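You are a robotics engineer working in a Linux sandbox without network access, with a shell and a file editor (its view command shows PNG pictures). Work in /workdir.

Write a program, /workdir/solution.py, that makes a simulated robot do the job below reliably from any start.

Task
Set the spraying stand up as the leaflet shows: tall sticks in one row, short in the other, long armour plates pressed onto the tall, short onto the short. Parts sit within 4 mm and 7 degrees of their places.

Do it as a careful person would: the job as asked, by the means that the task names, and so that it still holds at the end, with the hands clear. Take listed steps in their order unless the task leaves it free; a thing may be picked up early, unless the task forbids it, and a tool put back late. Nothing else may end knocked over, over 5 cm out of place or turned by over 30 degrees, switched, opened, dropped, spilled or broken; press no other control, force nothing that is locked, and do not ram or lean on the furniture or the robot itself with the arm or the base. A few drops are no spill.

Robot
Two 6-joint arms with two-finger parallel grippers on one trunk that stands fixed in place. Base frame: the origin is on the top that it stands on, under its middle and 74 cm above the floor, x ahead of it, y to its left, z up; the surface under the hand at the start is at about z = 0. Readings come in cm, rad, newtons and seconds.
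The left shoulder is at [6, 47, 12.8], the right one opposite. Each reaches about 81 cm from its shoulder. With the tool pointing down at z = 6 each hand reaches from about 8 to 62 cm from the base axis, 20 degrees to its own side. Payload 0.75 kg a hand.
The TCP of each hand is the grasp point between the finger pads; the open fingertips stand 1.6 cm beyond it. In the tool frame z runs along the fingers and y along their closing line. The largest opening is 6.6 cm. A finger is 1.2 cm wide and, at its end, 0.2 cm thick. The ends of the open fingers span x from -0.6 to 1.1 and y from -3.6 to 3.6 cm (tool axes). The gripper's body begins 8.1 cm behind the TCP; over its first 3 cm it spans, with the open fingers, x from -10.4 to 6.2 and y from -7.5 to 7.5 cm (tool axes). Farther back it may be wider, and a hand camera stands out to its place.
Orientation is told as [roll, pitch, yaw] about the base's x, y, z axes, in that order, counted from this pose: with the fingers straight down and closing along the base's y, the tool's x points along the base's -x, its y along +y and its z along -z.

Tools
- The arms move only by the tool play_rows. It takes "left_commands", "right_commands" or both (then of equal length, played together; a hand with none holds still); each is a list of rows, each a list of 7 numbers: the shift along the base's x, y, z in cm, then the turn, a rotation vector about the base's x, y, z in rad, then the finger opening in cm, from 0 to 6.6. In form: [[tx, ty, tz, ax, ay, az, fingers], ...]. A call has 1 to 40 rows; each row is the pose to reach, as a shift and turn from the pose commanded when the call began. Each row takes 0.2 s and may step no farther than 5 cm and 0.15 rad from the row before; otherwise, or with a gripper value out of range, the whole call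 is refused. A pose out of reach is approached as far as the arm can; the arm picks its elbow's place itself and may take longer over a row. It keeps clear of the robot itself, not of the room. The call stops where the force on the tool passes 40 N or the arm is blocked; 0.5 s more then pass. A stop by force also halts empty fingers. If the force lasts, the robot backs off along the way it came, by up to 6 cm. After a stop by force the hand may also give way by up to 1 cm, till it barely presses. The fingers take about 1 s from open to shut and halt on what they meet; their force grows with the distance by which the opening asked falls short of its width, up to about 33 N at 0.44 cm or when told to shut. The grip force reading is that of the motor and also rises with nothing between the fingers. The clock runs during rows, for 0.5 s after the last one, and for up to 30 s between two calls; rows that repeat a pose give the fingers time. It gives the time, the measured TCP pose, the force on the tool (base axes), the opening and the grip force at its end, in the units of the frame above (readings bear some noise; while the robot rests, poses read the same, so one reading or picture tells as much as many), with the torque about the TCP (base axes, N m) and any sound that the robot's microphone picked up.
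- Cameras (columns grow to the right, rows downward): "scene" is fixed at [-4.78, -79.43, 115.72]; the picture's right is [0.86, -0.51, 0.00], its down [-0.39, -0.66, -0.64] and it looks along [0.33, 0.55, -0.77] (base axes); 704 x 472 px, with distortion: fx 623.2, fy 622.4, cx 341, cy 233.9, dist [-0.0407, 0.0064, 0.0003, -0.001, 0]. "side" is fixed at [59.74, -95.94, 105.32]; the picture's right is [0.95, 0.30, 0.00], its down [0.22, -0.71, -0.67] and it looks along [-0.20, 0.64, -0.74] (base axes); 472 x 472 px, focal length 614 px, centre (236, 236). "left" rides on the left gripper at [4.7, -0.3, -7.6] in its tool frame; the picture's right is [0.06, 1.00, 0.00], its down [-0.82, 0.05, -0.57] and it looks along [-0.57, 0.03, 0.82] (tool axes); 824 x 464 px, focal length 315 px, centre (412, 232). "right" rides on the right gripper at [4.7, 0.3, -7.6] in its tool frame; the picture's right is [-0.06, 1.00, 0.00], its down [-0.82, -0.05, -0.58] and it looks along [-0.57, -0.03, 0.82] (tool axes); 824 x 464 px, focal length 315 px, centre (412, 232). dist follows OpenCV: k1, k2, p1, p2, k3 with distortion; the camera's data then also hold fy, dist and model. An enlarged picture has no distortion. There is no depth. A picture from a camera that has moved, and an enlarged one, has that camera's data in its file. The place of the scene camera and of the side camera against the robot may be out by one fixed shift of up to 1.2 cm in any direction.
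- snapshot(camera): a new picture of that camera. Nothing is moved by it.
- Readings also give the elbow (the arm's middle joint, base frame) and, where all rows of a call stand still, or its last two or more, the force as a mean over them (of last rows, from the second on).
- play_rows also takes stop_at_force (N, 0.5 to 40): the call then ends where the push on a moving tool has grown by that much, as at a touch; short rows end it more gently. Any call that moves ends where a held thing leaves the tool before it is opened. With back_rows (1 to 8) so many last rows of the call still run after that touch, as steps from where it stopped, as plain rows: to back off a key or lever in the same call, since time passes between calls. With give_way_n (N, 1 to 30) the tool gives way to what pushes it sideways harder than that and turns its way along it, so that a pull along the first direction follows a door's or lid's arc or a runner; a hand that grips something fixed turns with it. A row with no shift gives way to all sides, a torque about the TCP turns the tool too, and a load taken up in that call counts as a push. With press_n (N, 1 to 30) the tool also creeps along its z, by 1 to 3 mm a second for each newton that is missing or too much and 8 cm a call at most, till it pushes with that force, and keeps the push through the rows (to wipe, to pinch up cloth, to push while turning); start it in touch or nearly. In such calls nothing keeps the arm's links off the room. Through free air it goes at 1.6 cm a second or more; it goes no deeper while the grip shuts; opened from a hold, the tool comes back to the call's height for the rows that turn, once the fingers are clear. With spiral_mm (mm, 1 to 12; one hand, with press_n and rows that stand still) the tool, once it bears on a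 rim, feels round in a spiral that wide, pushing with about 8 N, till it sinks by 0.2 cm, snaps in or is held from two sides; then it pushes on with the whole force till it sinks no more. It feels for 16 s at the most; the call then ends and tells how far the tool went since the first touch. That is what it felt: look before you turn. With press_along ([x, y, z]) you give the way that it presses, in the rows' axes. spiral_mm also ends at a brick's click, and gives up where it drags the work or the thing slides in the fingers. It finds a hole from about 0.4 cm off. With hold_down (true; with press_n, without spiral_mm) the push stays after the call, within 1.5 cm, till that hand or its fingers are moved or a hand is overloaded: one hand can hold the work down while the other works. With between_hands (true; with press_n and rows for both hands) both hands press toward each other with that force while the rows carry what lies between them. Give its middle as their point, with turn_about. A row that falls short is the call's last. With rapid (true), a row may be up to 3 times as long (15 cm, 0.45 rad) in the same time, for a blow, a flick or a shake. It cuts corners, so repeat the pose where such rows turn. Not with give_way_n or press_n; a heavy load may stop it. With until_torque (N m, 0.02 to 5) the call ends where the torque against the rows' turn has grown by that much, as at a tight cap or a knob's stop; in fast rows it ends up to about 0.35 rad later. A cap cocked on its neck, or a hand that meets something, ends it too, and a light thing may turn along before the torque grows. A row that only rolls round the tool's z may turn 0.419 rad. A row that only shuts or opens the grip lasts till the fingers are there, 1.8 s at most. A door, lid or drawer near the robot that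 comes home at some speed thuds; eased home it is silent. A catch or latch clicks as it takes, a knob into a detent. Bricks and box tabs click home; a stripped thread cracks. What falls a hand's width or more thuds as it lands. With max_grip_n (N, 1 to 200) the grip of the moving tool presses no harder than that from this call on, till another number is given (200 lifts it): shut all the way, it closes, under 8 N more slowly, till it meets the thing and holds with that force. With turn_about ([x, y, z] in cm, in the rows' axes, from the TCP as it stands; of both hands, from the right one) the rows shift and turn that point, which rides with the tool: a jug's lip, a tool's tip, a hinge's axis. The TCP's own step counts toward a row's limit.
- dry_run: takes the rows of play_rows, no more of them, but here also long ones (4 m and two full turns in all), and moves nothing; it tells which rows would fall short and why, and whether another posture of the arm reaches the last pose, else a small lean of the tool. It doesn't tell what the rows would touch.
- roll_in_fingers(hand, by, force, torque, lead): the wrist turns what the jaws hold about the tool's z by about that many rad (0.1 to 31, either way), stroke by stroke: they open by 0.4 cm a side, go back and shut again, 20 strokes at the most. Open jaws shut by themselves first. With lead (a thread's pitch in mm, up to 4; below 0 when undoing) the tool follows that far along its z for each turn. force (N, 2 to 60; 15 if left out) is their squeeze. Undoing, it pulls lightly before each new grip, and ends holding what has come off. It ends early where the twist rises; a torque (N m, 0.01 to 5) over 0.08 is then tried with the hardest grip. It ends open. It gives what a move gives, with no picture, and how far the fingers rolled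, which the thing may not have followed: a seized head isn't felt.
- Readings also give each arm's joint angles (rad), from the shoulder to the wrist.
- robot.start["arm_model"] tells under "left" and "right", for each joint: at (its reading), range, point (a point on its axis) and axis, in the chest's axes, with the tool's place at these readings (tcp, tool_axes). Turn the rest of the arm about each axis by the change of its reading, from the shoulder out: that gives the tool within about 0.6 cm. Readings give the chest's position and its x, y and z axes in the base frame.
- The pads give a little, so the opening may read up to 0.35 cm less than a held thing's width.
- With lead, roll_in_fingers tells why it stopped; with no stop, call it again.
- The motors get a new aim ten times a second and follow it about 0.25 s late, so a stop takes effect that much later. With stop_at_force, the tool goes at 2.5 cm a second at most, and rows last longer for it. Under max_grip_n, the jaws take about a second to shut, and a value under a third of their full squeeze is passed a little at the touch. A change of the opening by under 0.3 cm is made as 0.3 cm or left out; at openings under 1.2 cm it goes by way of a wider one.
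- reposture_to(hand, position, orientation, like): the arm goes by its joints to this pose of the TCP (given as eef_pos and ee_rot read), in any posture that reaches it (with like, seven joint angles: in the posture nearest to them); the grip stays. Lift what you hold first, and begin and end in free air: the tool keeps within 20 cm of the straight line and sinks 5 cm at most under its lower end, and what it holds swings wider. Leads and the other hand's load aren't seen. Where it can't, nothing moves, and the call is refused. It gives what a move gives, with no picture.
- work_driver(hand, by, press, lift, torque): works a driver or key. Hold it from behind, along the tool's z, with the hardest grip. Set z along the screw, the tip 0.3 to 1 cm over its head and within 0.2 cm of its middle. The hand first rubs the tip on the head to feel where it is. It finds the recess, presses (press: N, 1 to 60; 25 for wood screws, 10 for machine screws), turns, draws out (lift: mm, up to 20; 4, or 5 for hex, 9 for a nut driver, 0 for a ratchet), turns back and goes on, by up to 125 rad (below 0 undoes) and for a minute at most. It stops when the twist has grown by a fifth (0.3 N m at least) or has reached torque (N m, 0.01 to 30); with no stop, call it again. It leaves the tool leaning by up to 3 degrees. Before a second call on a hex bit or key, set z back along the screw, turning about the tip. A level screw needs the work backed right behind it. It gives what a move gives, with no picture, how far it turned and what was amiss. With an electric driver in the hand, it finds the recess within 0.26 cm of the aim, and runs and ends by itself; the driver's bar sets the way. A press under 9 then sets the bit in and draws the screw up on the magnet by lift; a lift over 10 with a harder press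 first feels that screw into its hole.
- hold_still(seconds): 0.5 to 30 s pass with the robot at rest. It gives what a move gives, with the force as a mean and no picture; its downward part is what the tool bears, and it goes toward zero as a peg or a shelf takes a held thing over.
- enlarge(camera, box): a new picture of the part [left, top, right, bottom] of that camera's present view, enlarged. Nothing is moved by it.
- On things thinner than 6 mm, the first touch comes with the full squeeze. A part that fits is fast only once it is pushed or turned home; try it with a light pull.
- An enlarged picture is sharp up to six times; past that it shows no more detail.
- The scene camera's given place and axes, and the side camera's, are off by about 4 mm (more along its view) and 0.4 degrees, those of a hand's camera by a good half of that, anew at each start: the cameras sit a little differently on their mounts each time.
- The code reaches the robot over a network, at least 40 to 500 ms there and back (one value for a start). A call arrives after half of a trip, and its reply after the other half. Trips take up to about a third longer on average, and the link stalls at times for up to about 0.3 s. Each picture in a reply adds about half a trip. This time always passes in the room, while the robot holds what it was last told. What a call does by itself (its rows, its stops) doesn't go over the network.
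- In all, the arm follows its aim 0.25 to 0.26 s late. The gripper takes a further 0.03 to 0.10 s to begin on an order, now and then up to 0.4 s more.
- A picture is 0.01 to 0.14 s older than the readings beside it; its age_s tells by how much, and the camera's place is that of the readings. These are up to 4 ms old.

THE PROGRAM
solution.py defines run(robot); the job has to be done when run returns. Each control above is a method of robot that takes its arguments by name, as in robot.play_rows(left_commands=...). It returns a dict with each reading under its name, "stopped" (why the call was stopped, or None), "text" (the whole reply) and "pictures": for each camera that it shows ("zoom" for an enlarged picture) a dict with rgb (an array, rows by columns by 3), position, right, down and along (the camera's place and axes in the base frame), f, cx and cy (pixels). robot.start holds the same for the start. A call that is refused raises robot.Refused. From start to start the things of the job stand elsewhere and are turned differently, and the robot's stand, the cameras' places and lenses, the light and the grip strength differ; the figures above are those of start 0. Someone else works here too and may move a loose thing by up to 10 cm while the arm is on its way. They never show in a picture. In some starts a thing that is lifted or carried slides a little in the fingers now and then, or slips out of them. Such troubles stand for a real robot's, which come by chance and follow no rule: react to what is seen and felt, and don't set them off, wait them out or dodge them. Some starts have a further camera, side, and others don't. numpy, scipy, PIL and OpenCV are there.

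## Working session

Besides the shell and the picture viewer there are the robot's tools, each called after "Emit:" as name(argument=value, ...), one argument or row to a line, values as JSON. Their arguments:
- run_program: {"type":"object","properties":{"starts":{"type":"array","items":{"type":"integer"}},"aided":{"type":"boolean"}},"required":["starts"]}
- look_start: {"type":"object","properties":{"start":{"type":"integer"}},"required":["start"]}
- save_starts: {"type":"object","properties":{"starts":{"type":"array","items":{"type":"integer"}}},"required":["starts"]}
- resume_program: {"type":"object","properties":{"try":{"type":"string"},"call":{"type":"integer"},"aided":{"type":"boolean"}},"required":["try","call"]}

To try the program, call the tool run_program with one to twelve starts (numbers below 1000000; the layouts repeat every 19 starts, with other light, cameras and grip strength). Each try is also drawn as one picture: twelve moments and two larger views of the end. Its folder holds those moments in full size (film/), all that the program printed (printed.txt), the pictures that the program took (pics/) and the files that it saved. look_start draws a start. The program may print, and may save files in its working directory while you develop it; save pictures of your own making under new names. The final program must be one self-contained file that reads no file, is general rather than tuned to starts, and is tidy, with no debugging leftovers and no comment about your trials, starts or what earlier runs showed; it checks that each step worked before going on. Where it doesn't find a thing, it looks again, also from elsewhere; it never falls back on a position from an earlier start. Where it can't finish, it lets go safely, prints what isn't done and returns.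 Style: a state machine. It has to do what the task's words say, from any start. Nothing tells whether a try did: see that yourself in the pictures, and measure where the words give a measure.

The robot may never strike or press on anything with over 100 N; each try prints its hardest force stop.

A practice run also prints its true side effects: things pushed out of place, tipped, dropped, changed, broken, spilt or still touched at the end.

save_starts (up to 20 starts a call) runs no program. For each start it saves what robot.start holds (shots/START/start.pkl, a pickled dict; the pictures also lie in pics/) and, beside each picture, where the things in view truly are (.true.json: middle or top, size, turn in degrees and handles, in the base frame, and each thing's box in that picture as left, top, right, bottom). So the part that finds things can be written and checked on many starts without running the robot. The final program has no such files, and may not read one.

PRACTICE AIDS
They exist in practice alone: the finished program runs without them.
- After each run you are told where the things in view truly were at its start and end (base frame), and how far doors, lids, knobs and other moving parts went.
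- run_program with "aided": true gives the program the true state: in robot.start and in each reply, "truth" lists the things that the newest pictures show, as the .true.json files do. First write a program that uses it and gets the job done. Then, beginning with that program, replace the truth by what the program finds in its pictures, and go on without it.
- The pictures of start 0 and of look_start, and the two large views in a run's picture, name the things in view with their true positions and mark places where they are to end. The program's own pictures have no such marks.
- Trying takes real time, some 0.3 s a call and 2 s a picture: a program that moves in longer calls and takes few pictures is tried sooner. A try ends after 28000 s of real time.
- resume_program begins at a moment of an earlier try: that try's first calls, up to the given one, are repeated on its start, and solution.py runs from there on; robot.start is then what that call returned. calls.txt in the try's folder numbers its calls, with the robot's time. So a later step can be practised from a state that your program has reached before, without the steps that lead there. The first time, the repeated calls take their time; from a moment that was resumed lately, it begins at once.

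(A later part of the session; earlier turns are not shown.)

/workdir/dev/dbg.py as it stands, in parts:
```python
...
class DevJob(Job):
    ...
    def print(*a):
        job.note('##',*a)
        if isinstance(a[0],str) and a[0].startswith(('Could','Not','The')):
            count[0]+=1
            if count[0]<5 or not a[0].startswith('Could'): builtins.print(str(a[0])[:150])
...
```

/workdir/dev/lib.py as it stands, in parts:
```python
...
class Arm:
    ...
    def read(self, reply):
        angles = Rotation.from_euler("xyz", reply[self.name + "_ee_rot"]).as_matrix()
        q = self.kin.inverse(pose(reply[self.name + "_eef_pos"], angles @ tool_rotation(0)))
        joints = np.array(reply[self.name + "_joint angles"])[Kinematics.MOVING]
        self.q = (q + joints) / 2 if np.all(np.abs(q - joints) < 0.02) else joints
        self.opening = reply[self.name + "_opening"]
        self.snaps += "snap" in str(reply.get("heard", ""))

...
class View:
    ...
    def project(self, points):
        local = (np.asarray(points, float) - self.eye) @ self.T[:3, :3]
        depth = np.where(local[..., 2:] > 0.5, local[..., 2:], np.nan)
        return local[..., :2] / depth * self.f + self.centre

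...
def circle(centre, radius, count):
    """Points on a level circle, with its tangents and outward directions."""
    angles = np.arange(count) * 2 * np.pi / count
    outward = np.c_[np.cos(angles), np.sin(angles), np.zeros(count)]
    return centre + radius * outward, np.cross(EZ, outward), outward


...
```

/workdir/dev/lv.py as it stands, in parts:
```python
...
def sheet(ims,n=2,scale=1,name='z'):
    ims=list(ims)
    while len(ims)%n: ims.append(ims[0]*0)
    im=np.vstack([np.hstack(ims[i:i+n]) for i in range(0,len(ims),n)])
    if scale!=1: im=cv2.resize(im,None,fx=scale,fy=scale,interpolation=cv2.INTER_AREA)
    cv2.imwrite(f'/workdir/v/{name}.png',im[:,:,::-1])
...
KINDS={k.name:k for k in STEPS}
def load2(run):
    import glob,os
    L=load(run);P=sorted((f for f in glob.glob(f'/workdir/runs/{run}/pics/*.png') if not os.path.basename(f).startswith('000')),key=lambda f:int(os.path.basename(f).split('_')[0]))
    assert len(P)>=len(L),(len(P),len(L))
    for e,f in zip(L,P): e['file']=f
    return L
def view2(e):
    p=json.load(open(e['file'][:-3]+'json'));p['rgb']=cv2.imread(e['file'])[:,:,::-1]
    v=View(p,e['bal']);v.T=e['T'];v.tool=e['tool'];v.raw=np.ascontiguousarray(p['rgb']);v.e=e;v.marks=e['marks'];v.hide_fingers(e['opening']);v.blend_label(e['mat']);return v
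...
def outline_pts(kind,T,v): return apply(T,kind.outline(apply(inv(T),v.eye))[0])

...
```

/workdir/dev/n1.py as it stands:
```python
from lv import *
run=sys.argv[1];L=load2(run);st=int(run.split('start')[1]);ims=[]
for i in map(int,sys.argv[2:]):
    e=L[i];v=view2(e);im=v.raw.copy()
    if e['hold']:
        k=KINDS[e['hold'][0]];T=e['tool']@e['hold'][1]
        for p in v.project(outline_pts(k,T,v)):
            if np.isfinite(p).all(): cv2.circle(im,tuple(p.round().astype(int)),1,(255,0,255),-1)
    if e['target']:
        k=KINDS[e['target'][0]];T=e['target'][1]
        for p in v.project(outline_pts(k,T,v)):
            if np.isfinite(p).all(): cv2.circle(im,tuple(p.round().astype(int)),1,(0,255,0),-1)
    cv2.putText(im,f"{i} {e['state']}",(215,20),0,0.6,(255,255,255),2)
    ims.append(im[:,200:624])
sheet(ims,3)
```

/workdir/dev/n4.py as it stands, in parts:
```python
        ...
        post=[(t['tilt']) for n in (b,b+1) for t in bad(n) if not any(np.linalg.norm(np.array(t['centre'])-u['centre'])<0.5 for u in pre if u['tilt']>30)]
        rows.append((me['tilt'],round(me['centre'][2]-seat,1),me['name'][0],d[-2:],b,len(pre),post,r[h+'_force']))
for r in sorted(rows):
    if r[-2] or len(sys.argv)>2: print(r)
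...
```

```bash
cd /workdir/dev; grep -n -A70 "## DROP" ../runs/029_start64/trace.txt | cut -c1-175 | sed 's/ cpu [0-9.]*//; s/ t None//' | head -90; echo ...; tail -22 ../runs/029_start64/trace.txt | cut -c1-175| sed 's/ cpu [0-9.]*//; s/ t None//'
```

```text
160:## DROP
161-CHOOSE>APPROACH call 506-506 look 140 t 921.0 right short plate [25.35 -0.85  1.41] up[0. 0. 1.] w1.8 -> 5 cost 3.2 z[ 0.07  0.11 -0.99]
162-APPROACH>GRIP call 506-508 look 141 
163-GRIP>CARRY call 508-514 look 142 t 938.3 
164-CARRY>ALIGN call 514-516 look 143 t 941.7  hold [ 0.2  -0.02  1.28] found 0.98 seen 1.00 miss [0.15 3.29]
165-ALIGN>CARRY call 516-517 look 144  hold [ 0.22 -0.01  1.24] found 0.98 seen 1.00 miss [0.08 3.4 ]
166-CARRY>ALIGN call 517-519 look 145 t 945.3  hold [ 0.22 -0.01  1.24] found 0.98 seen 1.00 miss [0.17 2.89]
167-ALIGN>PRESS call 519-524 look 147  hold [ 0.24 -0.01  1.28] found 0.95 seen 1.00 miss [0.15 1.24]
168-PRESS>RELEASE call 524-542 look 147 t 978.5  hold [ 0.24 -0.01  1.28] found 0.95 seen 1.00 miss [ 0.17 -0.04]
169-RELEASE>CHECK call 542-544 look 147 t 982.4 
170-CHECK>CHOOSE call 544-545 look 148 [-0.02  0.05 -0.01  1.03  0.99  1.52]True
171-CHOOSE>SEARCH call 545-545 look 148 
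172-SEARCH>CHOOSE call 545-547 look 149 [0, 0, 1, 0]
173-CHOOSE>SEARCH call 547-547 look 149 
174-SEARCH>CHOOSE call 547-549 look 150 [0, 0, 0, 0]
175-CHOOSE>APPROACH call 549-549 look 150 right short stick [41.99  3.77  3.8 ] up[-1. -0.  0.] w1.2 -> [24.96 -4.9   1.4 ] cost 30.0 z[ 0.5  -0.02 -0.87]
176-APPROACH>CHOOSE call 549-551 look 151 
177-CHOOSE>SEARCH call 551-551 look 151 
178-SEARCH>CHOOSE call 551-554 look 152 [0, -1, 1, 0]
179-CHOOSE>SEARCH call 554-554 look 152 
180-SEARCH>CHOOSE call 554-556 look 153 [0, -1, 1, 0]
181-CHOOSE>SEARCH call 556-556 look 153 
182-SEARCH>CHOOSE call 556-558 look 154 [0, -1, 1, 0]
183-CHOOSE>SEARCH call 558-558 look 154 
184-SEARCH>CHOOSE call 558-561 look 155 [0, -1, 1, 0]
185-CHOOSE>SEARCH call 561-561 look 155 
186-SEARCH>CHOOSE call 561-563 look 156 [0, -1, 1, 0]
187-CHOOSE>SEARCH call 563-563 look 156 
188-SEARCH>CHOOSE call 563-566 look 157 [0, -1, 1, 0]
189-CHOOSE>SEARCH call 566-566 look 157 
190-SEARCH>CHOOSE call 566-569 look 158 [0, -1, 1, 0]
191-CHOOSE>SEARCH call 569-569 look 158 
192-SEARCH>CHOOSE call 569-572 look 159 [0, -1, 1, 0]
193-CHOOSE>SEARCH call 572-572 look 159 
194-SEARCH>CHOOSE call 572-574 look 160 [0, -1, 1, 0]
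195-CHOOSE>SEARCH call 574-574 look 160 
196-SEARCH>CHOOSE call 574-576 look 161 [0, -1, 1, 0]
197-CHOOSE>SEARCH call 576-576 look 161 
198-SEARCH>CHOOSE call 576-578 look 162 [0, -1, 1, 0]
199-CHOOSE>SEARCH call 578-578 look 162 
200-SEARCH>CHOOSE call 578-580 look 163 [0, -1, 1, 0]
201-CHOOSE>SEARCH call 580-580 look 163 
202-SEARCH>CHOOSE call 580-582 look 164 [0, 0, 0, 0]
203-CHOOSE>APPROACH call 582-582 look 164 right short stick [44.01 -1.67  3.8 ] up[-1.  0. -0.] w1.2 -> [25.04  5.1   1.4 ] cost 25.7 z[ 0.39  0.16 -0.91]
204-APPROACH>CHOOSE call 582-584 look 165 
205-CHOOSE>SEARCH call 584-584 look 165 
206-SEARCH>CHOOSE call 584-586 look 166 [0, 0, 1, 0]
207-CHOOSE>SEARCH call 586-586 look 166 
208-SEARCH>CHOOSE call 586-588 look 167 [0, 0, 0, 0]
209-CHOOSE>APPROACH call 588-588 look 167 right short stick [41.    0.51  3.8 ] up[-1. -0. -0.] w1.2 -> [24.96 -4.9   1.4 ] cost 19.0 z[ 0.25  0.05 -0.97]
210-APPROACH>GRIP call 588-590 look 168 
211-GRIP>CARRY call 590-598 look 169 t 1120.7 
212-CARRY>ALIGN call 598-600 look 170 t 1124.4  hold [-0.67 -0.01  1.52] found 0.85 seen 1.00 miss [0.29 3.76]
213-ALIGN>SET_DOWN call 600-601 look 171  hold [-0.68 -0.02  1.54] found 0.82 seen 1.00 miss [0.27 3.68]
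214-SET_DOWN>RELEASE call 601-603 look 171 t 1130.4  hold [-0.68 -0.02  1.54] found 0.82 seen 1.00 miss [0.07 0.06]
215-RELEASE>CHECK call 603-605 look 171 t 1134.5 
216-CHECK>CHOOSE call 605-606 look 172 
217-CHOOSE>APPROACH call 606-606 look 172 right short stick [24.75 -4.98  1.4 ] up[-1.  0. -0.] w1.2 -> 5 cost 5.9 z[ 0.3  -0.54 -0.79]
218-APPROACH>CHOOSE call 606-608 look 173 
219-CHOOSE>SEARCH call 608-608 look 173 
220-SEARCH>CHOOSE call 608-610 look 174 [0, 0, 0, 0]
221-CHOOSE>APPROACH call 610-610 look 174 right short stick [24.75 -4.96  1.4 ] up[-1. -0. -0.] w1.2 -> 5 cost 5.9 z[ 0.31 -0.53 -0.79]
222-APPROACH>CHOOSE call 610-612 look 175 
223-CHOOSE>SEARCH call 612-612 look 175 
224-SEARCH>CHOOSE call 612-614 look 176 [0, 0, 0, 0]
225-CHOOSE>APPROACH call 614-614 look 176 right short stick [24.76 -4.97  1.4 ] up[-1.  0. -0.] w1.2 -> 5 cost 5.9 z[ 0.31 -0.54 -0.79]
226-APPROACH>CHOOSE call 614-616 look 177 
227-CHOOSE>SEARCH call 616-616 look 177 
228-SEARCH>CHOOSE call 616-618 look 178 [0, 0, 0, 0]
229-CHOOSE>APPROACH call 618-618 look 178 right short stick [24.76 -4.99  1.4 ] up[-1.  0. -0.] w1.2 -> 5 cost 5.9 z[ 0.31 -0.53 -0.79]
230-APPROACH>CHOOSE call 618-620 look 179 
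...
SEARCH>CHOOSE call 1676-1678 look 658 [0, 0, 0, 0]
CHOOSE>APPROACH call 1678-1678 look 658 right short stick [24.74 -5.    1.4 ] up[-1. -0. -0.] w1.2 -> 5 cost 5.9 z[ 0.3  -0.54 -0.79]
APPROACH>CHOOSE call 1678-1681 look 659 
CHOOSE>SEARCH call 1681-1681 look 659 
SEARCH>CHOOSE call 1681-1683 look 660 [0, 0, 0, 0]
CHOOSE>APPROACH call 1683-1683 look 660 right short stick [24.75 -4.98  1.4 ] up[-1.  0. -0.] w1.2 -> 5 cost 5.9 z[ 0.31 -0.54 -0.79]
APPROACH>CHOOSE call 1683-1685 look 661 
CHOOSE>SEARCH call 1685-1685 look 661 
SEARCH>CHOOSE call 1685-1687 look 662 [0, 0, 0, 0]
CHOOSE>APPROACH call 1687-1687 look 662 right short stick [24.74 -4.98  1.4 ] up[-1.  0. -0.] w1.2 -> 5 cost 5.9 z[ 0.31 -0.54 -0.79]
APPROACH>CHOOSE call 1687-1689 look 663 
CHOOSE>SEARCH call 1689-1689 look 663 
SEARCH>CHOOSE call 1689-1691 look 664 [0, 0, 0, 0]
CHOOSE>APPROACH call 1691-1691 look 664 right short stick [24.76 -4.98  1.4 ] up[-1.  0. -0.] w1.2 -> 5 cost 5.9 z[ 0.31 -0.54 -0.79]
APPROACH>CHOOSE call 1691-1693 look 665 
CHOOSE>SEARCH call 1693-1693 look 665 
SEARCH>CHOOSE call 1693-1695 look 666 [0, 0, 0, 0]
CHOOSE>APPROACH call 1695-1695 look 666 right short stick [24.78 -4.99  1.4 ] up[-1. -0. -0.] w1.2 -> 5 cost 5.9 z[ 0.3  -0.54 -0.79]
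APPROACH>CHOOSE call 1695-1697 look 667 
CHOOSE>SEARCH call 1697-1697 look 667 
## Not done: short stick 2, short plate 2, short plate 3, short plate 4
FINISH>FINISH call 1697-1698 look 667 t 4096.7 
```

```bash
cd /workdir/dev; python3 n1.py 029_start64 149 150 164 172 174 176; for s in 68 70 75 67; do echo == $s; grep -E "^CHOOSE>APP|^##" ../runs/029_start$s/trace.txt | sed 's/ cpu [0-9.]*//; s/ t None//; s/CHOOSE>APPROACH call//' | awk '{k=$5 $6 $7; if (k==p) n++; else n=0; p=k; if (n<7) print}' | tail -n +9 | cut -c1-150 | head -32; done
```

```text
== 68
 262-262 look 67 left long plate [39.09 16.7   1.39] up[ 0.01 -0.01  1.  ] w1.8 -> 3 cost 3.8 z[ 0.04  0.26 -0.96]
 300-300 look 74 right short stick [ 43.93 -19.06   4.6 ] up[-0.  0.  1.] w1.2 -> 7 cost 2.8 z[ 0.51 -0.14 -0.85]
 331-331 look 82 right short stick [ 43.79 -34.14   4.63] up[-0.  0.  1.] w1.2 -> 5 cost 2.3 z[ 0.18  0.18 -0.97]
 355-355 look 90 right short stick [ 43.84 -29.11   4.63] up[-0. -0.  1.] w1.2 -> 6 cost 2.4 z[ 0.35  0.2  -0.92]
 380-380 look 98 right short stick [ 43.87 -24.08   4.66] up[-0.01  0.    1.  ] w1.2 -> 5 cost 2.3 z[ 0.22  0.13 -0.97]
 409-409 look 106 left short stick [37.82 20.96  1.4 ] up[-1.  0. -0.] w1.2 -> 7 cost 7.2 z[-0.48  0.14 -0.87]
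 436-436 look 114 right short stick [42.23 -7.84  3.8 ] up[-1.  0. -0.] w1.2 -> [27.5   0.07  1.4 ] cost 31.5 z[ 0.51  0.12 -0.85]
 458-458 look 119 right short stick [27.5   0.17  1.4 ] up[-1.  0. -0.] w1.2 -> 4 cost 6.0 z[ 0.53 -0.31 -0.79]
 487-487 look 126 right short stick [42.37  6.44  3.79] up[-1.  0. -0.] w1.2 -> [27.5   0.07  1.4 ] cost 34.8 z[ 0.55  0.18 -0.81]
## Could not close the fingers on the part: the fingers do not get down to the short stick
 501-501 look 129 right short stick [41.58  6.56  3.8 ] up[-1. -0. -0.] w1.2 -> [27.5   0.07  1.4 ] cost 25.4 z[ 0.32  0.27 -0.91]
## Could not close the fingers on the part: the short stick is not where it was
 508-508 look 132 left short stick [41.58  6.58  3.8 ] up[-1.  0. -0.] w1.2 -> [27.5   0.07  1.4 ] cost 27.2 z[ 0.32  0.27 -0.91]
 535-535 look 137 left short stick [27.54 -0.02  1.4 ] up[-1. -0. -0.] w1.2 -> 6 cost 6.0 z[ 0.53  0.32 -0.79]
 562-562 look 144 right short plate [ 23.97 -31.25   1.44] up[0. 0. 1.] w1.8 -> [27.5   0.07  1.45] cost 4.7 z[ 0.  0. -1.]
 582-582 look 151 right short plate [ 25.68 -37.14   1.44] up[0. 0. 1.] w1.8 -> [27.5   0.07  1.45] cost 4.7 z[ 0.  0. -1.]
 599-599 look 156 left short plate [27.41  0.03  1.43] up[-0.  0.  1.] w1.8 -> 7 cost 2.6 z[-0. -0. -1.]
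 647-647 look 165 right short plate [ 43.44 -38.57   1.44] up[ 0. -0.  1.] w1.8 -> 6 cost 6.7 z[-0.26  0.29 -0.92]
## Could not close the fingers on the part: the short plate is not where it was
 655-655 look 168 right short plate [ 43.55 -14.06   1.42] up[ 0. -0.  1.] w3.0 -> [27.5   0.07  1.45] cost 7.6 z[ 0.06  0.38 -0.92]
 673-673 look 173 left short plate [27.45 -0.07  1.43] up[ 0. -0.  1.] w1.8 -> 6 cost 3.0 z[ 0.11 -0.06 -0.99]
 707-707 look 179 right short plate [19.03 -7.12  0.87] up[ 0.    1.   -0.01] w3.0 -> [27.46 -4.93  1.45] cost 9.1 z[-0.49  0.15 -0.86]
 710-710 look 180 right short plate [ 43.48 -38.45   1.35] up[ 0.1  -0.18  0.98] w1.8 -> [27.46 -4.93  1.45] cost 9.9 z[-0.2   0.45 -0.87]
 728-728 look 186 right short plate [27.36 -5.03  1.44] up[-0.01  0.    1.  ] w1.8 -> 5 cost 3.1 z[ 0.06  0.11 -0.99]
## DROP
 777-777 look 194 t 1308.2 right short plate [19.05 -7.09  0.88] up[-0.    1.    0.01] w3.0 -> [27.46 -4.93  1.45] cost 10.4 z[ 0.47 -0.15 -0.87]
 796-796 look 199 right short plate [27.22 -4.69  1.43] up[0. 0. 1.] w1.8 -> 4 cost 2.8 z[-0.  0. -1.]
## Could not press a plate onto its stick: the short plate does not go onto its pin
## Could not press a plate onto its stick: the short plate does not go onto its pin
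 876-876 look 214 right short stick [42.79 -8.24  3.8 ] up[-1. -0. -0.] w1.2 -> [ 24.39 -12.4    1.4 ] cost 30.5 z[-0.45  0.46 -0.77]
## Could not close the fingers on the part: the short stick is not where it was
 883-883 look 217 right short stick [42.82 -8.26  3.78] up[-1. -0. -0.] w1.2 -> [ 24.39 -12.4    1.4 ] cost 35.1 z[ 0.47  0.22 -0.85]
== 70
 348-348 look 86 left long plate [27.88 10.24  1.44] up[0.01 0.01 1.  ] w1.8 -> 3 cost 4.9 z[-0.01  0.01 -1.  ]
 381-381 look 92 right short stick [ 39.11 -18.98   4.61] up[0. 0. 1.] w1.2 -> 7 cost 2.5 z[ 0.39 -0.1  -0.91]
 406-406 look 100 right short stick [ 39.11 -34.07   4.62] up[-0.  0.  1.] w1.2 -> 6 cost 2.3 z[ 0.18  0.18 -0.97]
## Could not let go and draw back: the right arm was stopped: stopped in row 3 (right hand): the force on the tool passed its limit at 40 N (the readi
## Could not line the part up just above its place: the short stick does not show in the fingers
## Could not line the part up just above its place: the short stick does not show in the fingers
## Could not line the part up just above its place: the short stick does not show in the fingers
## Could not line the part up just above its place: the short stick does not show in the fingers
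## Could not line the part up just above its place: the short stick does not show in the fingers
## Could not line the part up just above its place: the short stick does not show in the fingers
## Could not line the part up just above its place: the short stick does not show in the fingers
 527-527 look 136 right short stick [ 39.12 -29.05   4.6 ] up[0. 0. 1.] w1.2 -> 6 cost 2.3 z[ 0.18  0.18 -0.97]
## Could not line the part up just above its place: the short stick does not come over its place
## Could not line the part up just above its place: the short stick does not come over its place
 595-595 look 154 right short stick [ 39.08 -24.03   4.66] up[-0.  0.  1.] w1.2 -> 5 cost 2.3 z[ 0.22  0.13 -0.97]
 624-624 look 162 right short stick [38.42  6.06  3.8 ] up[-1.  0.  0.] w1.2 -> [19.5 10.   1.4] cost 36.6 z[ 0.55  0.03 -0.84]
 626-626 look 163 right short stick [38.1   6.05  3.8 ] up[-1.  0. -0.] w1.2 -> [19.5 10.   1.4] cost 36.7 z[ 0.54  0.03 -0.84]
## Could not close the fingers on the part: the fingers do not get down to the short stick
 640-640 look 166 left short stick [38.1   6.05  3.8 ] up[-1.    0.   -0.01] w1.2 -> [19.5 10.   1.4] cost 37.6 z[ 0.54  0.03 -0.84]
 648-648 look 169 right short stick [38.32  5.49  3.8 ] up[-1. -0. -0.] w1.2 -> [19.5 10.   1.4] cost 31.6 z[ 0.53  0.13 -0.84]
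 660-660 look 173 right short stick [38.3   5.49  3.8 ] up[-1. -0. -0.] w1.2 -> [19.5 10.   1.4] cost 31.9 z[ 0.53  0.13 -0.84]
 666-666 look 175 right short stick [38.31  5.51  3.8 ] up[-1.  0.  0.] w1.2 -> [19.5 10.   1.4] cost 32.4 z[ 0.53  0.12 -0.84]
 671-671 look 177 right short stick [38.29  5.51  3.8 ] up[-1. -0. -0.] w1.2 -> [19.5 10.   1.4] cost 32.2 z[ 0.53  0.13 -0.84]
 676-676 look 179 right short stick [38.3  5.5  3.8] up[-1. -0. -0.] w1.2 -> [19.5 10.   1.4] cost 32.2 z[ 0.53  0.13 -0.84]
 680-680 look 181 right short stick [38.28  5.52  3.8 ] up[-1. -0. -0.] w1.2 -> [19.5 10.   1.4] cost 33.4 z[ 0.53  0.13 -0.84]
 685-685 look 183 right short stick [38.28  5.5   3.8 ] up[-1. -0. -0.] w1.2 -> [19.5 10.   1.4] cost 33.0 z[ 0.53  0.13 -0.84]
 700-700 look 189 right short stick [38.34  5.5   3.8 ] up[-1. -0. -0.] w1.2 -> [19.5 10.   1.4] cost 31.8 z[ 0.53  0.12 -0.84]
 709-709 look 192 right short stick [38.31  5.49  3.8 ] up[-1. -0. -0.] w1.2 -> [19.5 10.   1.4] cost 32.1 z[ 0.53  0.12 -0.84]
 713-713 look 194 right short stick [38.28  5.52  3.8 ] up[-1. -0. -0.] w1.2 -> [19.5 10.   1.4] cost 32.8 z[ 0.53  0.13 -0.84]
 718-718 look 196 right short stick [38.29  5.51  3.8 ] up[-1. -0. -0.] w1.2 -> [19.5 10.   1.4] cost 32.4 z[ 0.53  0.13 -0.84]
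 723-723 look 198 right short stick [38.29  5.52  3.8 ] up[-1. -0. -0.] w1.2 -> [19.5 10.   1.4] cost 32.9 z[ 0.53  0.12 -0.84]
 730-730 look 201 right short stick [38.31  5.51  3.8 ] up[-1. -0. -0.] w1.2 -> [19.5 10.   1.4] cost 32.3 z[ 0.53  0.12 -0.84]
== 75
 220-220 look 64 right long plate [29.49  6.63  1.43] up[-0.  0.  1.] w1.8 -> 0 cost 2.9 z[-0.    0.13 -0.99]
 258-258 look 70 left long plate [40.13 26.28  1.43] up[ 0.   -0.01  1.  ] w4.4 -> [24.5   8.    1.45] cost 6.3 z[ 0.01  0.   -1.  ]
 278-278 look 75 left long plate [24.63  8.02  1.43] up[ 0. -0.  1.] w1.8 -> 3 cost 2.9 z[ 0.07 -0.11 -0.99]
 315-315 look 81 right short stick [ 44.13 -18.47   4.56] up[-0. -0.  1.] w1.2 -> 7 cost 2.8 z[ 0.51 -0.14 -0.85]
 344-344 look 89 right short stick [ 44.1  -33.56   4.61] up[-0.  0.  1.] w1.2 -> 6 cost 2.4 z[ 0.18  0.19 -0.97]
 368-368 look 97 right short stick [ 44.09 -28.53   4.62] up[-0. -0.  1.] w1.2 -> 5 cost 2.3 z[ 0.18  0.18 -0.97]
 394-394 look 106 right short stick [ 44.08 -23.5    4.66] up[-0.01 -0.    1.  ] w1.2 -> 5 cost 2.3 z[ 0.22  0.13 -0.97]
 420-420 look 114 right short stick [22.31 -5.65  1.4 ] up[-1. -0.  0.] w1.2 -> 5 cost 8.6 z[-0.06 -0.5  -0.87]
 446-446 look 122 right short stick [41.67 -2.16  3.79] up[-1.  0. -0.] w1.2 -> [24.5 13.   1.4] cost 35.4 z[ 0.55  0.03 -0.84]
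 450-450 look 124 right short stick [41.56 -2.13  3.8 ] up[-1. -0. -0.] w1.2 -> [24.5 13.   1.4] cost 31.6 z[ 0.55  0.04 -0.84]
 454-454 look 126 right short stick [41.54 -2.14  3.8 ] up[-1.  0. -0.] w1.2 -> [24.5 13.   1.4] cost 31.3 z[ 0.55  0.04 -0.84]
 458-458 look 128 right short stick [41.54 -2.12  3.8 ] up[-1.  0. -0.] w1.2 -> [24.5 13.   1.4] cost 31.9 z[ 0.55  0.04 -0.84]
 462-462 look 130 right short stick [41.56 -2.14  3.8 ] up[-1. -0. -0.] w1.2 -> [24.5 13.   1.4] cost 31.9 z[ 0.55  0.04 -0.84]
 466-466 look 132 right short stick [41.53 -2.12  3.8 ] up[-1.  0. -0.] w1.2 -> [24.5 13.   1.4] cost 31.2 z[ 0.55  0.04 -0.84]
 492-492 look 143 right short stick [41.57 -2.12  3.8 ] up[-1. -0. -0.] w1.2 -> [24.5 13.   1.4] cost 31.1 z[ 0.55  0.04 -0.84]
 498-498 look 145 right short stick [41.54 -2.13  3.8 ] up[-1. -0. -0.] w1.2 -> [24.5 13.   1.4] cost 31.2 z[ 0.55  0.04 -0.84]
 502-502 look 147 right short stick [41.55 -2.12  3.8 ] up[-1.  0. -0.] w1.2 -> [24.5 13.   1.4] cost 30.8 z[ 0.55  0.03 -0.84]
 512-512 look 152 right short stick [41.54 -2.14  3.8 ] up[-1.  0. -0.] w1.2 -> [24.5 13.   1.4] cost 31.4 z[ 0.55  0.04 -0.84]
 516-516 look 154 right short stick [41.55 -2.12  3.8 ] up[-1.  0. -0.] w1.2 -> [24.5 13.   1.4] cost 31.1 z[ 0.55  0.03 -0.84]
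 520-520 look 156 right short stick [41.52 -2.11  3.8 ] up[-1.  0. -0.] w1.2 -> [24.5 13.   1.4] cost 31.0 z[ 0.55  0.04 -0.84]
 526-526 look 159 right short stick [41.55 -2.14  3.8 ] up[-1.  0. -0.] w1.2 -> [24.5 13.   1.4] cost 31.8 z[ 0.55  0.04 -0.84]
 530-530 look 161 right short stick [41.53 -2.12  3.8 ] up[-1.  0. -0.] w1.2 -> [24.5 13.   1.4] cost 31.3 z[ 0.55  0.04 -0.84]
 544-544 look 167 right short stick [41.56 -2.14  3.8 ] up[-1.  0.  0.] w1.2 -> [24.5 13.   1.4] cost 32.1 z[ 0.55  0.04 -0.84]
 549-549 look 169 right short stick [41.55 -2.11  3.8 ] up[-1.  0. -0.] w1.2 -> [24.5 13.   1.4] cost 31.4 z[ 0.55  0.04 -0.84]
 553-553 look 171 right short stick [41.55 -2.12  3.8 ] up[-1. -0. -0.] w1.2 -> [24.5 13.   1.4] cost 31.3 z[ 0.55  0.04 -0.84]
 561-561 look 175 right short stick [41.56 -2.11  3.8 ] up[-1.  0. -0.] w1.2 -> [24.5 13.   1.4] cost 31.0 z[ 0.55  0.04 -0.84]
 569-569 look 179 right short stick [41.5  -2.13  3.8 ] up[-1.  0. -0.] w1.2 -> [24.5 13.   1.4] cost 29.7 z[ 0.55  0.03 -0.84]
 573-573 look 181 right short stick [41.54 -2.12  3.8 ] up[-1.  0. -0.] w1.2 -> [24.5 13.   1.4] cost 31.3 z[ 0.55  0.04 -0.84]
 577-577 look 183 right short stick [41.56 -2.1   3.8 ] up[-1.  0. -0.] w1.2 -> [24.5 13.   1.4] cost 31.8 z[ 0.55  0.04 -0.84]
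 581-581 look 185 right short stick [41.55 -2.11  3.8 ] up[-1. -0. -0.] w1.2 -> [24.5 13.   1.4] cost 31.0 z[ 0.55  0.04 -0.84]
 588-588 look 188 right short stick [41.61 -2.05  3.8 ] up[-1. -0.  0.] w1.2 -> [24.5 13.   1.4] cost 32.4 z[ 0.55  0.03 -0.84]
 592-592 look 190 right short stick [41.55 -2.11  3.8 ] up[-1.  0. -0.] w1.2 -> [24.5 13.   1.4] cost 31.6 z[ 0.55  0.04 -0.84]
== 67
 278-278 look 70 left long plate [52.21 38.42  0.99] up[-0.04  0.54  0.84] w4.4 -> [24.5  -5.    1.45] cost 6.4 z[-0.36 -0.23 -0.9 ]
 281-281 look 71 left long plate [51.97 38.4   0.88] up[0.09 0.55 0.83] w4.4 -> [24.5  -5.    1.45] cost 7.0 z[-0.21 -0.01 -0.98]
 302-302 look 76 left long plate [24.64 -4.92  1.42] up[-0.  0.  1.] w1.8 -> 3 cost 3.2 z[-0.23 -0.13 -0.97]
 336-336 look 82 right short stick [ 44.11 -18.99   4.63] up[0. 0. 1.] w1.2 -> 7 cost 2.8 z[ 0.51 -0.14 -0.85]
 371-371 look 92 right short stick [ 44.09 -24.     4.65] up[-0. -0.  1.] w1.2 -> 7 cost 2.7 z[ 0.51 -0.14 -0.85]
 401-401 look 100 right short stick [ 44.13 -34.08   4.6 ] up[0. 0. 1.] w1.2 -> 6 cost 2.4 z[ 0.18  0.18 -0.97]
 421-421 look 107 right short stick [ 44.1  -29.04   4.63] up[-0.  0.  1.] w1.2 -> 5 cost 2.3 z[ 0.22  0.13 -0.97]
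 445-445 look 115 right short stick [29.51 -1.61  1.4 ] up[-1.  0. -0.] w1.2 -> [ 24.5 -10.    1.4] cost 9.5 z[-0. -0. -1.]
 461-461 look 120 right short stick [ 24.52 -10.05   1.4 ] up[-1.  0. -0.] w1.2 -> 5 cost 5.9 z[ 0.3  -0.54 -0.79]
 490-490 look 128 right short stick [42.85 -1.88  3.81] up[-1.  0. -0.] w1.2 -> [24.5 -5.   1.4] cost 28.8 z[ 0.4  -0.11 -0.91]
 503-503 look 133 right short stick [42.89 -1.9   3.8 ] up[-1. -0. -0.] w1.2 -> [24.5 -5.   1.4] cost 30.2 z[ 0.4  -0.11 -0.91]
 523-523 look 141 right short stick [42.84 -1.91  3.8 ] up[-1. -0. -0.] w1.2 -> [24.5 -5.   1.4] cost 28.7 z[ 0.41 -0.11 -0.91]
 532-532 look 145 right short stick [42.99 -1.81  3.8 ] up[-1. -0.  0.] w1.2 -> [24.5 -5.   1.4] cost 28.7 z[ 0.55 -0.03 -0.84]
 536-536 look 147 right short stick [42.94 -1.86  3.8 ] up[-1.  0. -0.] w1.2 -> [24.5 -5.   1.4] cost 28.7 z[ 0.55 -0.03 -0.84]
 543-543 look 150 left short stick [42.89 -1.9   3.8 ] up[-1.  0.  0.] w1.2 -> [24.5  0.   1.4] cost 30.4 z[ 0.41 -0.11 -0.91]
 547-547 look 152 right short stick [42.85 -1.93  3.8 ] up[-1.  0. -0.] w1.2 -> [24.5 -5.   1.4] cost 28.9 z[ 0.41 -0.11 -0.91]
 556-556 look 155 right short stick [42.89 -1.9   3.8 ] up[-1.  0. -0.] w1.2 -> [24.5 -5.   1.4] cost 30.2 z[ 0.4  -0.11 -0.91]
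 562-562 look 157 left short stick [42.8  -1.91  3.8 ] up[-1.  0. -0.] w1.2 -> [24.5  0.   1.4] cost 28.9 z[ 0.41 -0.1  -0.91]
 573-573 look 160 right short stick [42.88 -1.85  3.8 ] up[-1.  0. -0.] w1.2 -> [24.5 -5.   1.4] cost 30.4 z[ 0.41 -0.1  -0.91]
 576-576 look 161 left short stick [42.81 -1.89  3.8 ] up[-1.  0.  0.] w1.2 -> [24.5  0.   1.4] cost 29.5 z[ 0.4  -0.11 -0.91]
 589-589 look 165 right short stick [42.91 -1.66  3.8 ] up[-1.  0. -0.] w1.2 -> [24.5 -5.   1.4] cost 29.2 z[ 0.6   0.23 -0.77]
 593-593 look 167 right short stick [42.85 -1.92  3.8 ] up[-1. -0. -0.] w1.2 -> [24.5 -5.   1.4] cost 29.0 z[ 0.4  -0.11 -0.91]
 597-597 look 169 left short stick [42.81 -1.94  3.8 ] up[-1.  0. -0.] w1.2 -> [24.5  0.   1.4] cost 29.1 z[ 0.41 -0.11 -0.91]
 608-608 look 173 right short stick [42.86 -1.89  3.8 ] up[-1. -0. -0.] w1.2 -> [24.5 -5.   1.4] cost 29.4 z[ 0.41 -0.11 -0.91]
 615-615 look 175 right short stick [42.87 -1.82  3.8 ] up[-1.  0. -0.] w1.2 -> [24.5 -5.   1.4] cost 30.4 z[ 0.55 -0.03 -0.84]
 621-621 look 177 right short stick [42.86 -1.97  3.8 ] up[-1. -0. -0.] w1.2 -> [24.5 -5.   1.4] cost 28.7 z[ 0.4  -0.11 -0.91]
 627-627 look 179 right short stick [42.83 -1.88  3.8 ] up[-1.  0. -0.] w1.2 -> [24.5 -5.   1.4] cost 29.6 z[ 0.41 -0.1  -0.91]
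 636-636 look 183 right short stick [42.88 -1.9   3.8 ] up[-1.  0. -0.] w1.2 -> [24.5 -5.   1.4] cost 30.3 z[ 0.4  -0.11 -0.91]
 642-642 look 185 left short stick [42.82 -1.94  3.8 ] up[-1. -0. -0.] w1.2 -> [24.5  0.   1.4] cost 28.6 z[ 0.41 -0.11 -0.91]
 648-648 look 187 right short stick [42.85 -1.92  3.8 ] up[-1.  0. -0.] w1.2 -> [24.5 -5.   1.4] cost 28.6 z[ 0.4  -0.11 -0.91]
 654-654 look 189 right short stick [42.85 -1.88  3.8 ] up[-1.  0. -0.] w1.2 -> [24.5 -5.   1.4] cost 30.0 z[ 0.41 -0.1  -0.91]
 658-658 look 191 right short stick [42.83 -1.87  3.8 ] up[-1.  0. -0.] w1.2 -> [24.5 -5.   1.4] cost 29.6 z[ 0.41 -0.1  -0.91]
```

View /workdir/v/z.png

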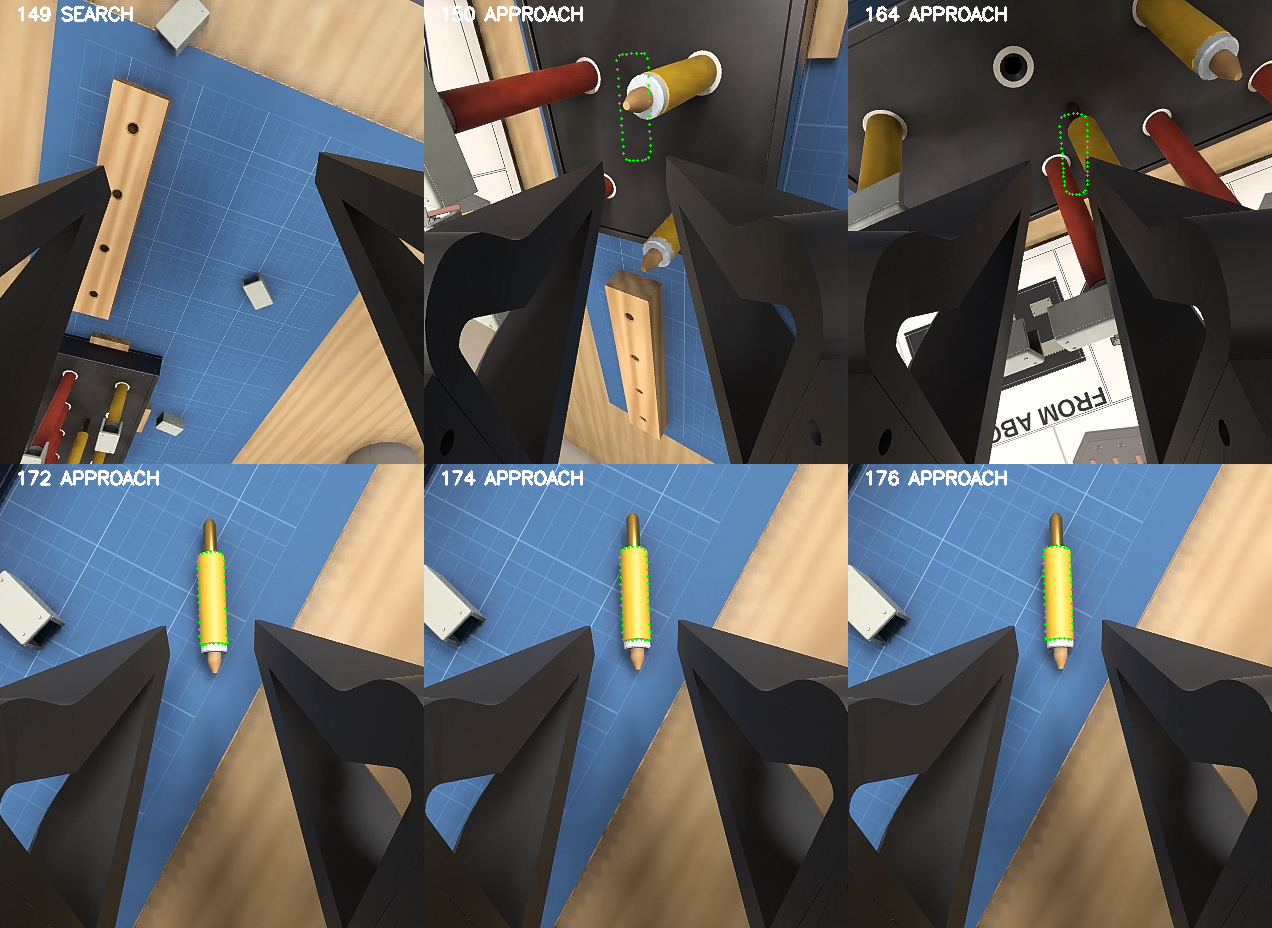

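```bash
cd /workdir/dev; cat > n7.py <<'E'
from lv import *
ims=[]
for a in sys.argv[1:]:
    s,i=a.split(':');run=s if '_' in s else '029_start'+s;L=load2(run);e=L[int(i)];v=view2(e);im=v.raw.copy()
    im=(255*(im/255)**0.7).astype(np.uint8)
    def dots(P,c):
        for p in v.project(P):
            if np.isfinite(p).all(): cv2.circle(im,tuple(p.round().astype(int)),1,c,-1)
    if e['hold']: k=KINDS[e['hold'][0]];dots(outline_pts(k,e['tool']@e['hold'][1],v),(255,0,255))
    elif e['target']: k=KINDS[e['target'][0]];dots(outline_pts(k,e['target'][1],v),(0,255,0))
    cv2.putText(im,f"{a} {e['state']}",(255,20),0,0.6,(255,255,255),2)
    ims.append(im[:300,250:574])
sheet(ims,4)
E
python3 n7.py 70:162 70:163 70:164 70:175 75:122 75:126 75:130 75:143 67:128 67:133 67:150 67:165 68:129 68:130 68:214 68:215
```

```text
(no output)
```

View /workdir/v/z.png

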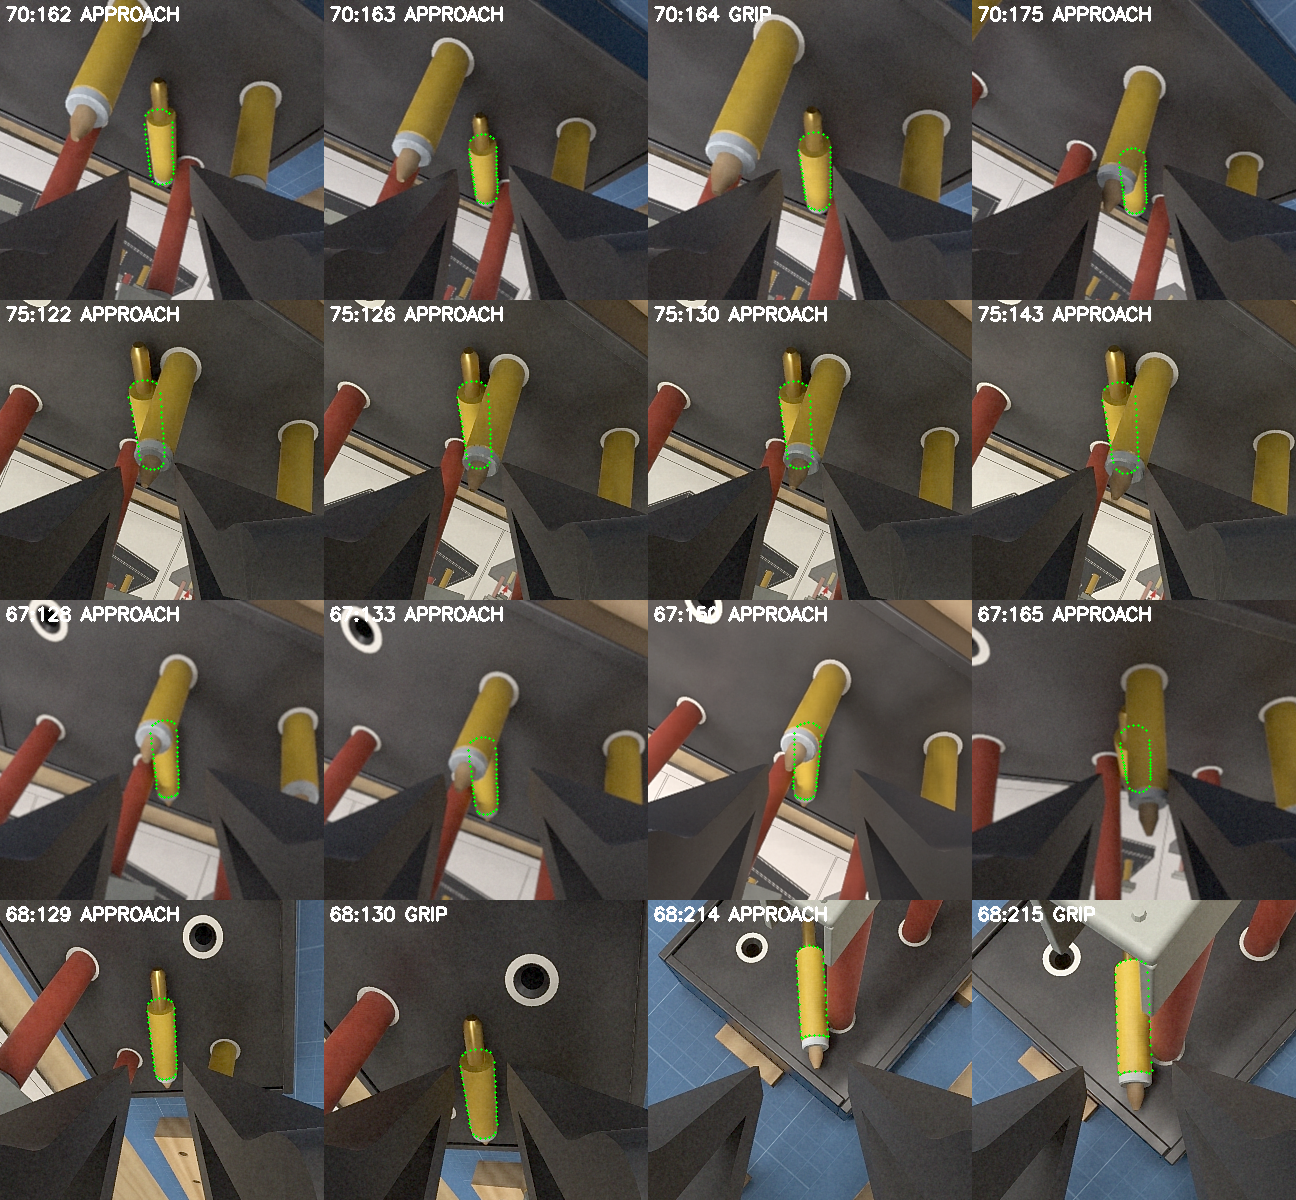

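```bash
cd /workdir/dev; cat >> n4.py <<'E'
E
python3 - <<'E'
s=open('/workdir/dev/n4.py').read()
s=s.replace("len(pre),post,r[h+'_force']))","len(pre),me['yaw'],post,r[h+'_force']))")
s=s[:s.index('for r in sorted(rows)')]+'''
print('jolt',sorted((int((r[6]+15)%30-15),int(r[6]),r[2]) for r in rows if r[-2]))
import collections
print('calm',sorted(collections.Counter(int((r[6]+15)%30-15) for r in rows if not r[-2]).items()))
print('calm',sorted(collections.Counter(int(round(r[6]/15)*15) for r in rows if not r[-2]).items()))
'''
open('/workdir/dev/n8.py','w').write(s)
E
python3 n8.py 029; python3 n8.py 028
```

```text
jolt [(-15, -165, 't'), (-15, -105, 's'), (-15, -105, 's'), (-2, -62, 't'), (-1, -121, 's'), (0, -30, 's'), (1, -119, 's'), (1, -119, 's'), (3, -117, 's'), (5, -145, 't'), (13, -107, 't'), (14, -166, 't'), (14, -106, 's')]
calm [(-15, 15), (-14, 10), (-13, 3), (-11, 1), (-9, 1), (-5, 1), (-4, 1), (-3, 1), (-2, 2), (-1, 7), (0, 19), (1, 10), (2, 4), (12, 1), (13, 3), (14, 10)]
calm [(-180, 1), (-165, 8), (-150, 2), (-135, 6), (-120, 16), (-105, 19), (-90, 9), (-75, 2), (-60, 2), (-45, 2), (-30, 5), (15, 2), (30, 2), (45, 1), (60, 1), (105, 1), (135, 2), (150, 2), (165, 1), (180, 5)]
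jolt [(1, -119, 's')]
calm [(-15, 23), (-14, 13), (-13, 2), (-12, 1), (-10, 1), (-8, 1), (-2, 2), (-1, 1), (0, 10), (1, 21), (2, 8), (3, 2), (4, 1), (13, 3), (14, 6)]
calm [(-180, 4), (-165, 10), (-150, 6), (-135, 4), (-120, 26), (-105, 25), (-90, 3), (-75, 3), (-60, 3), (-45, 6), (-30, 2), (165, 2), (180, 1)]
```

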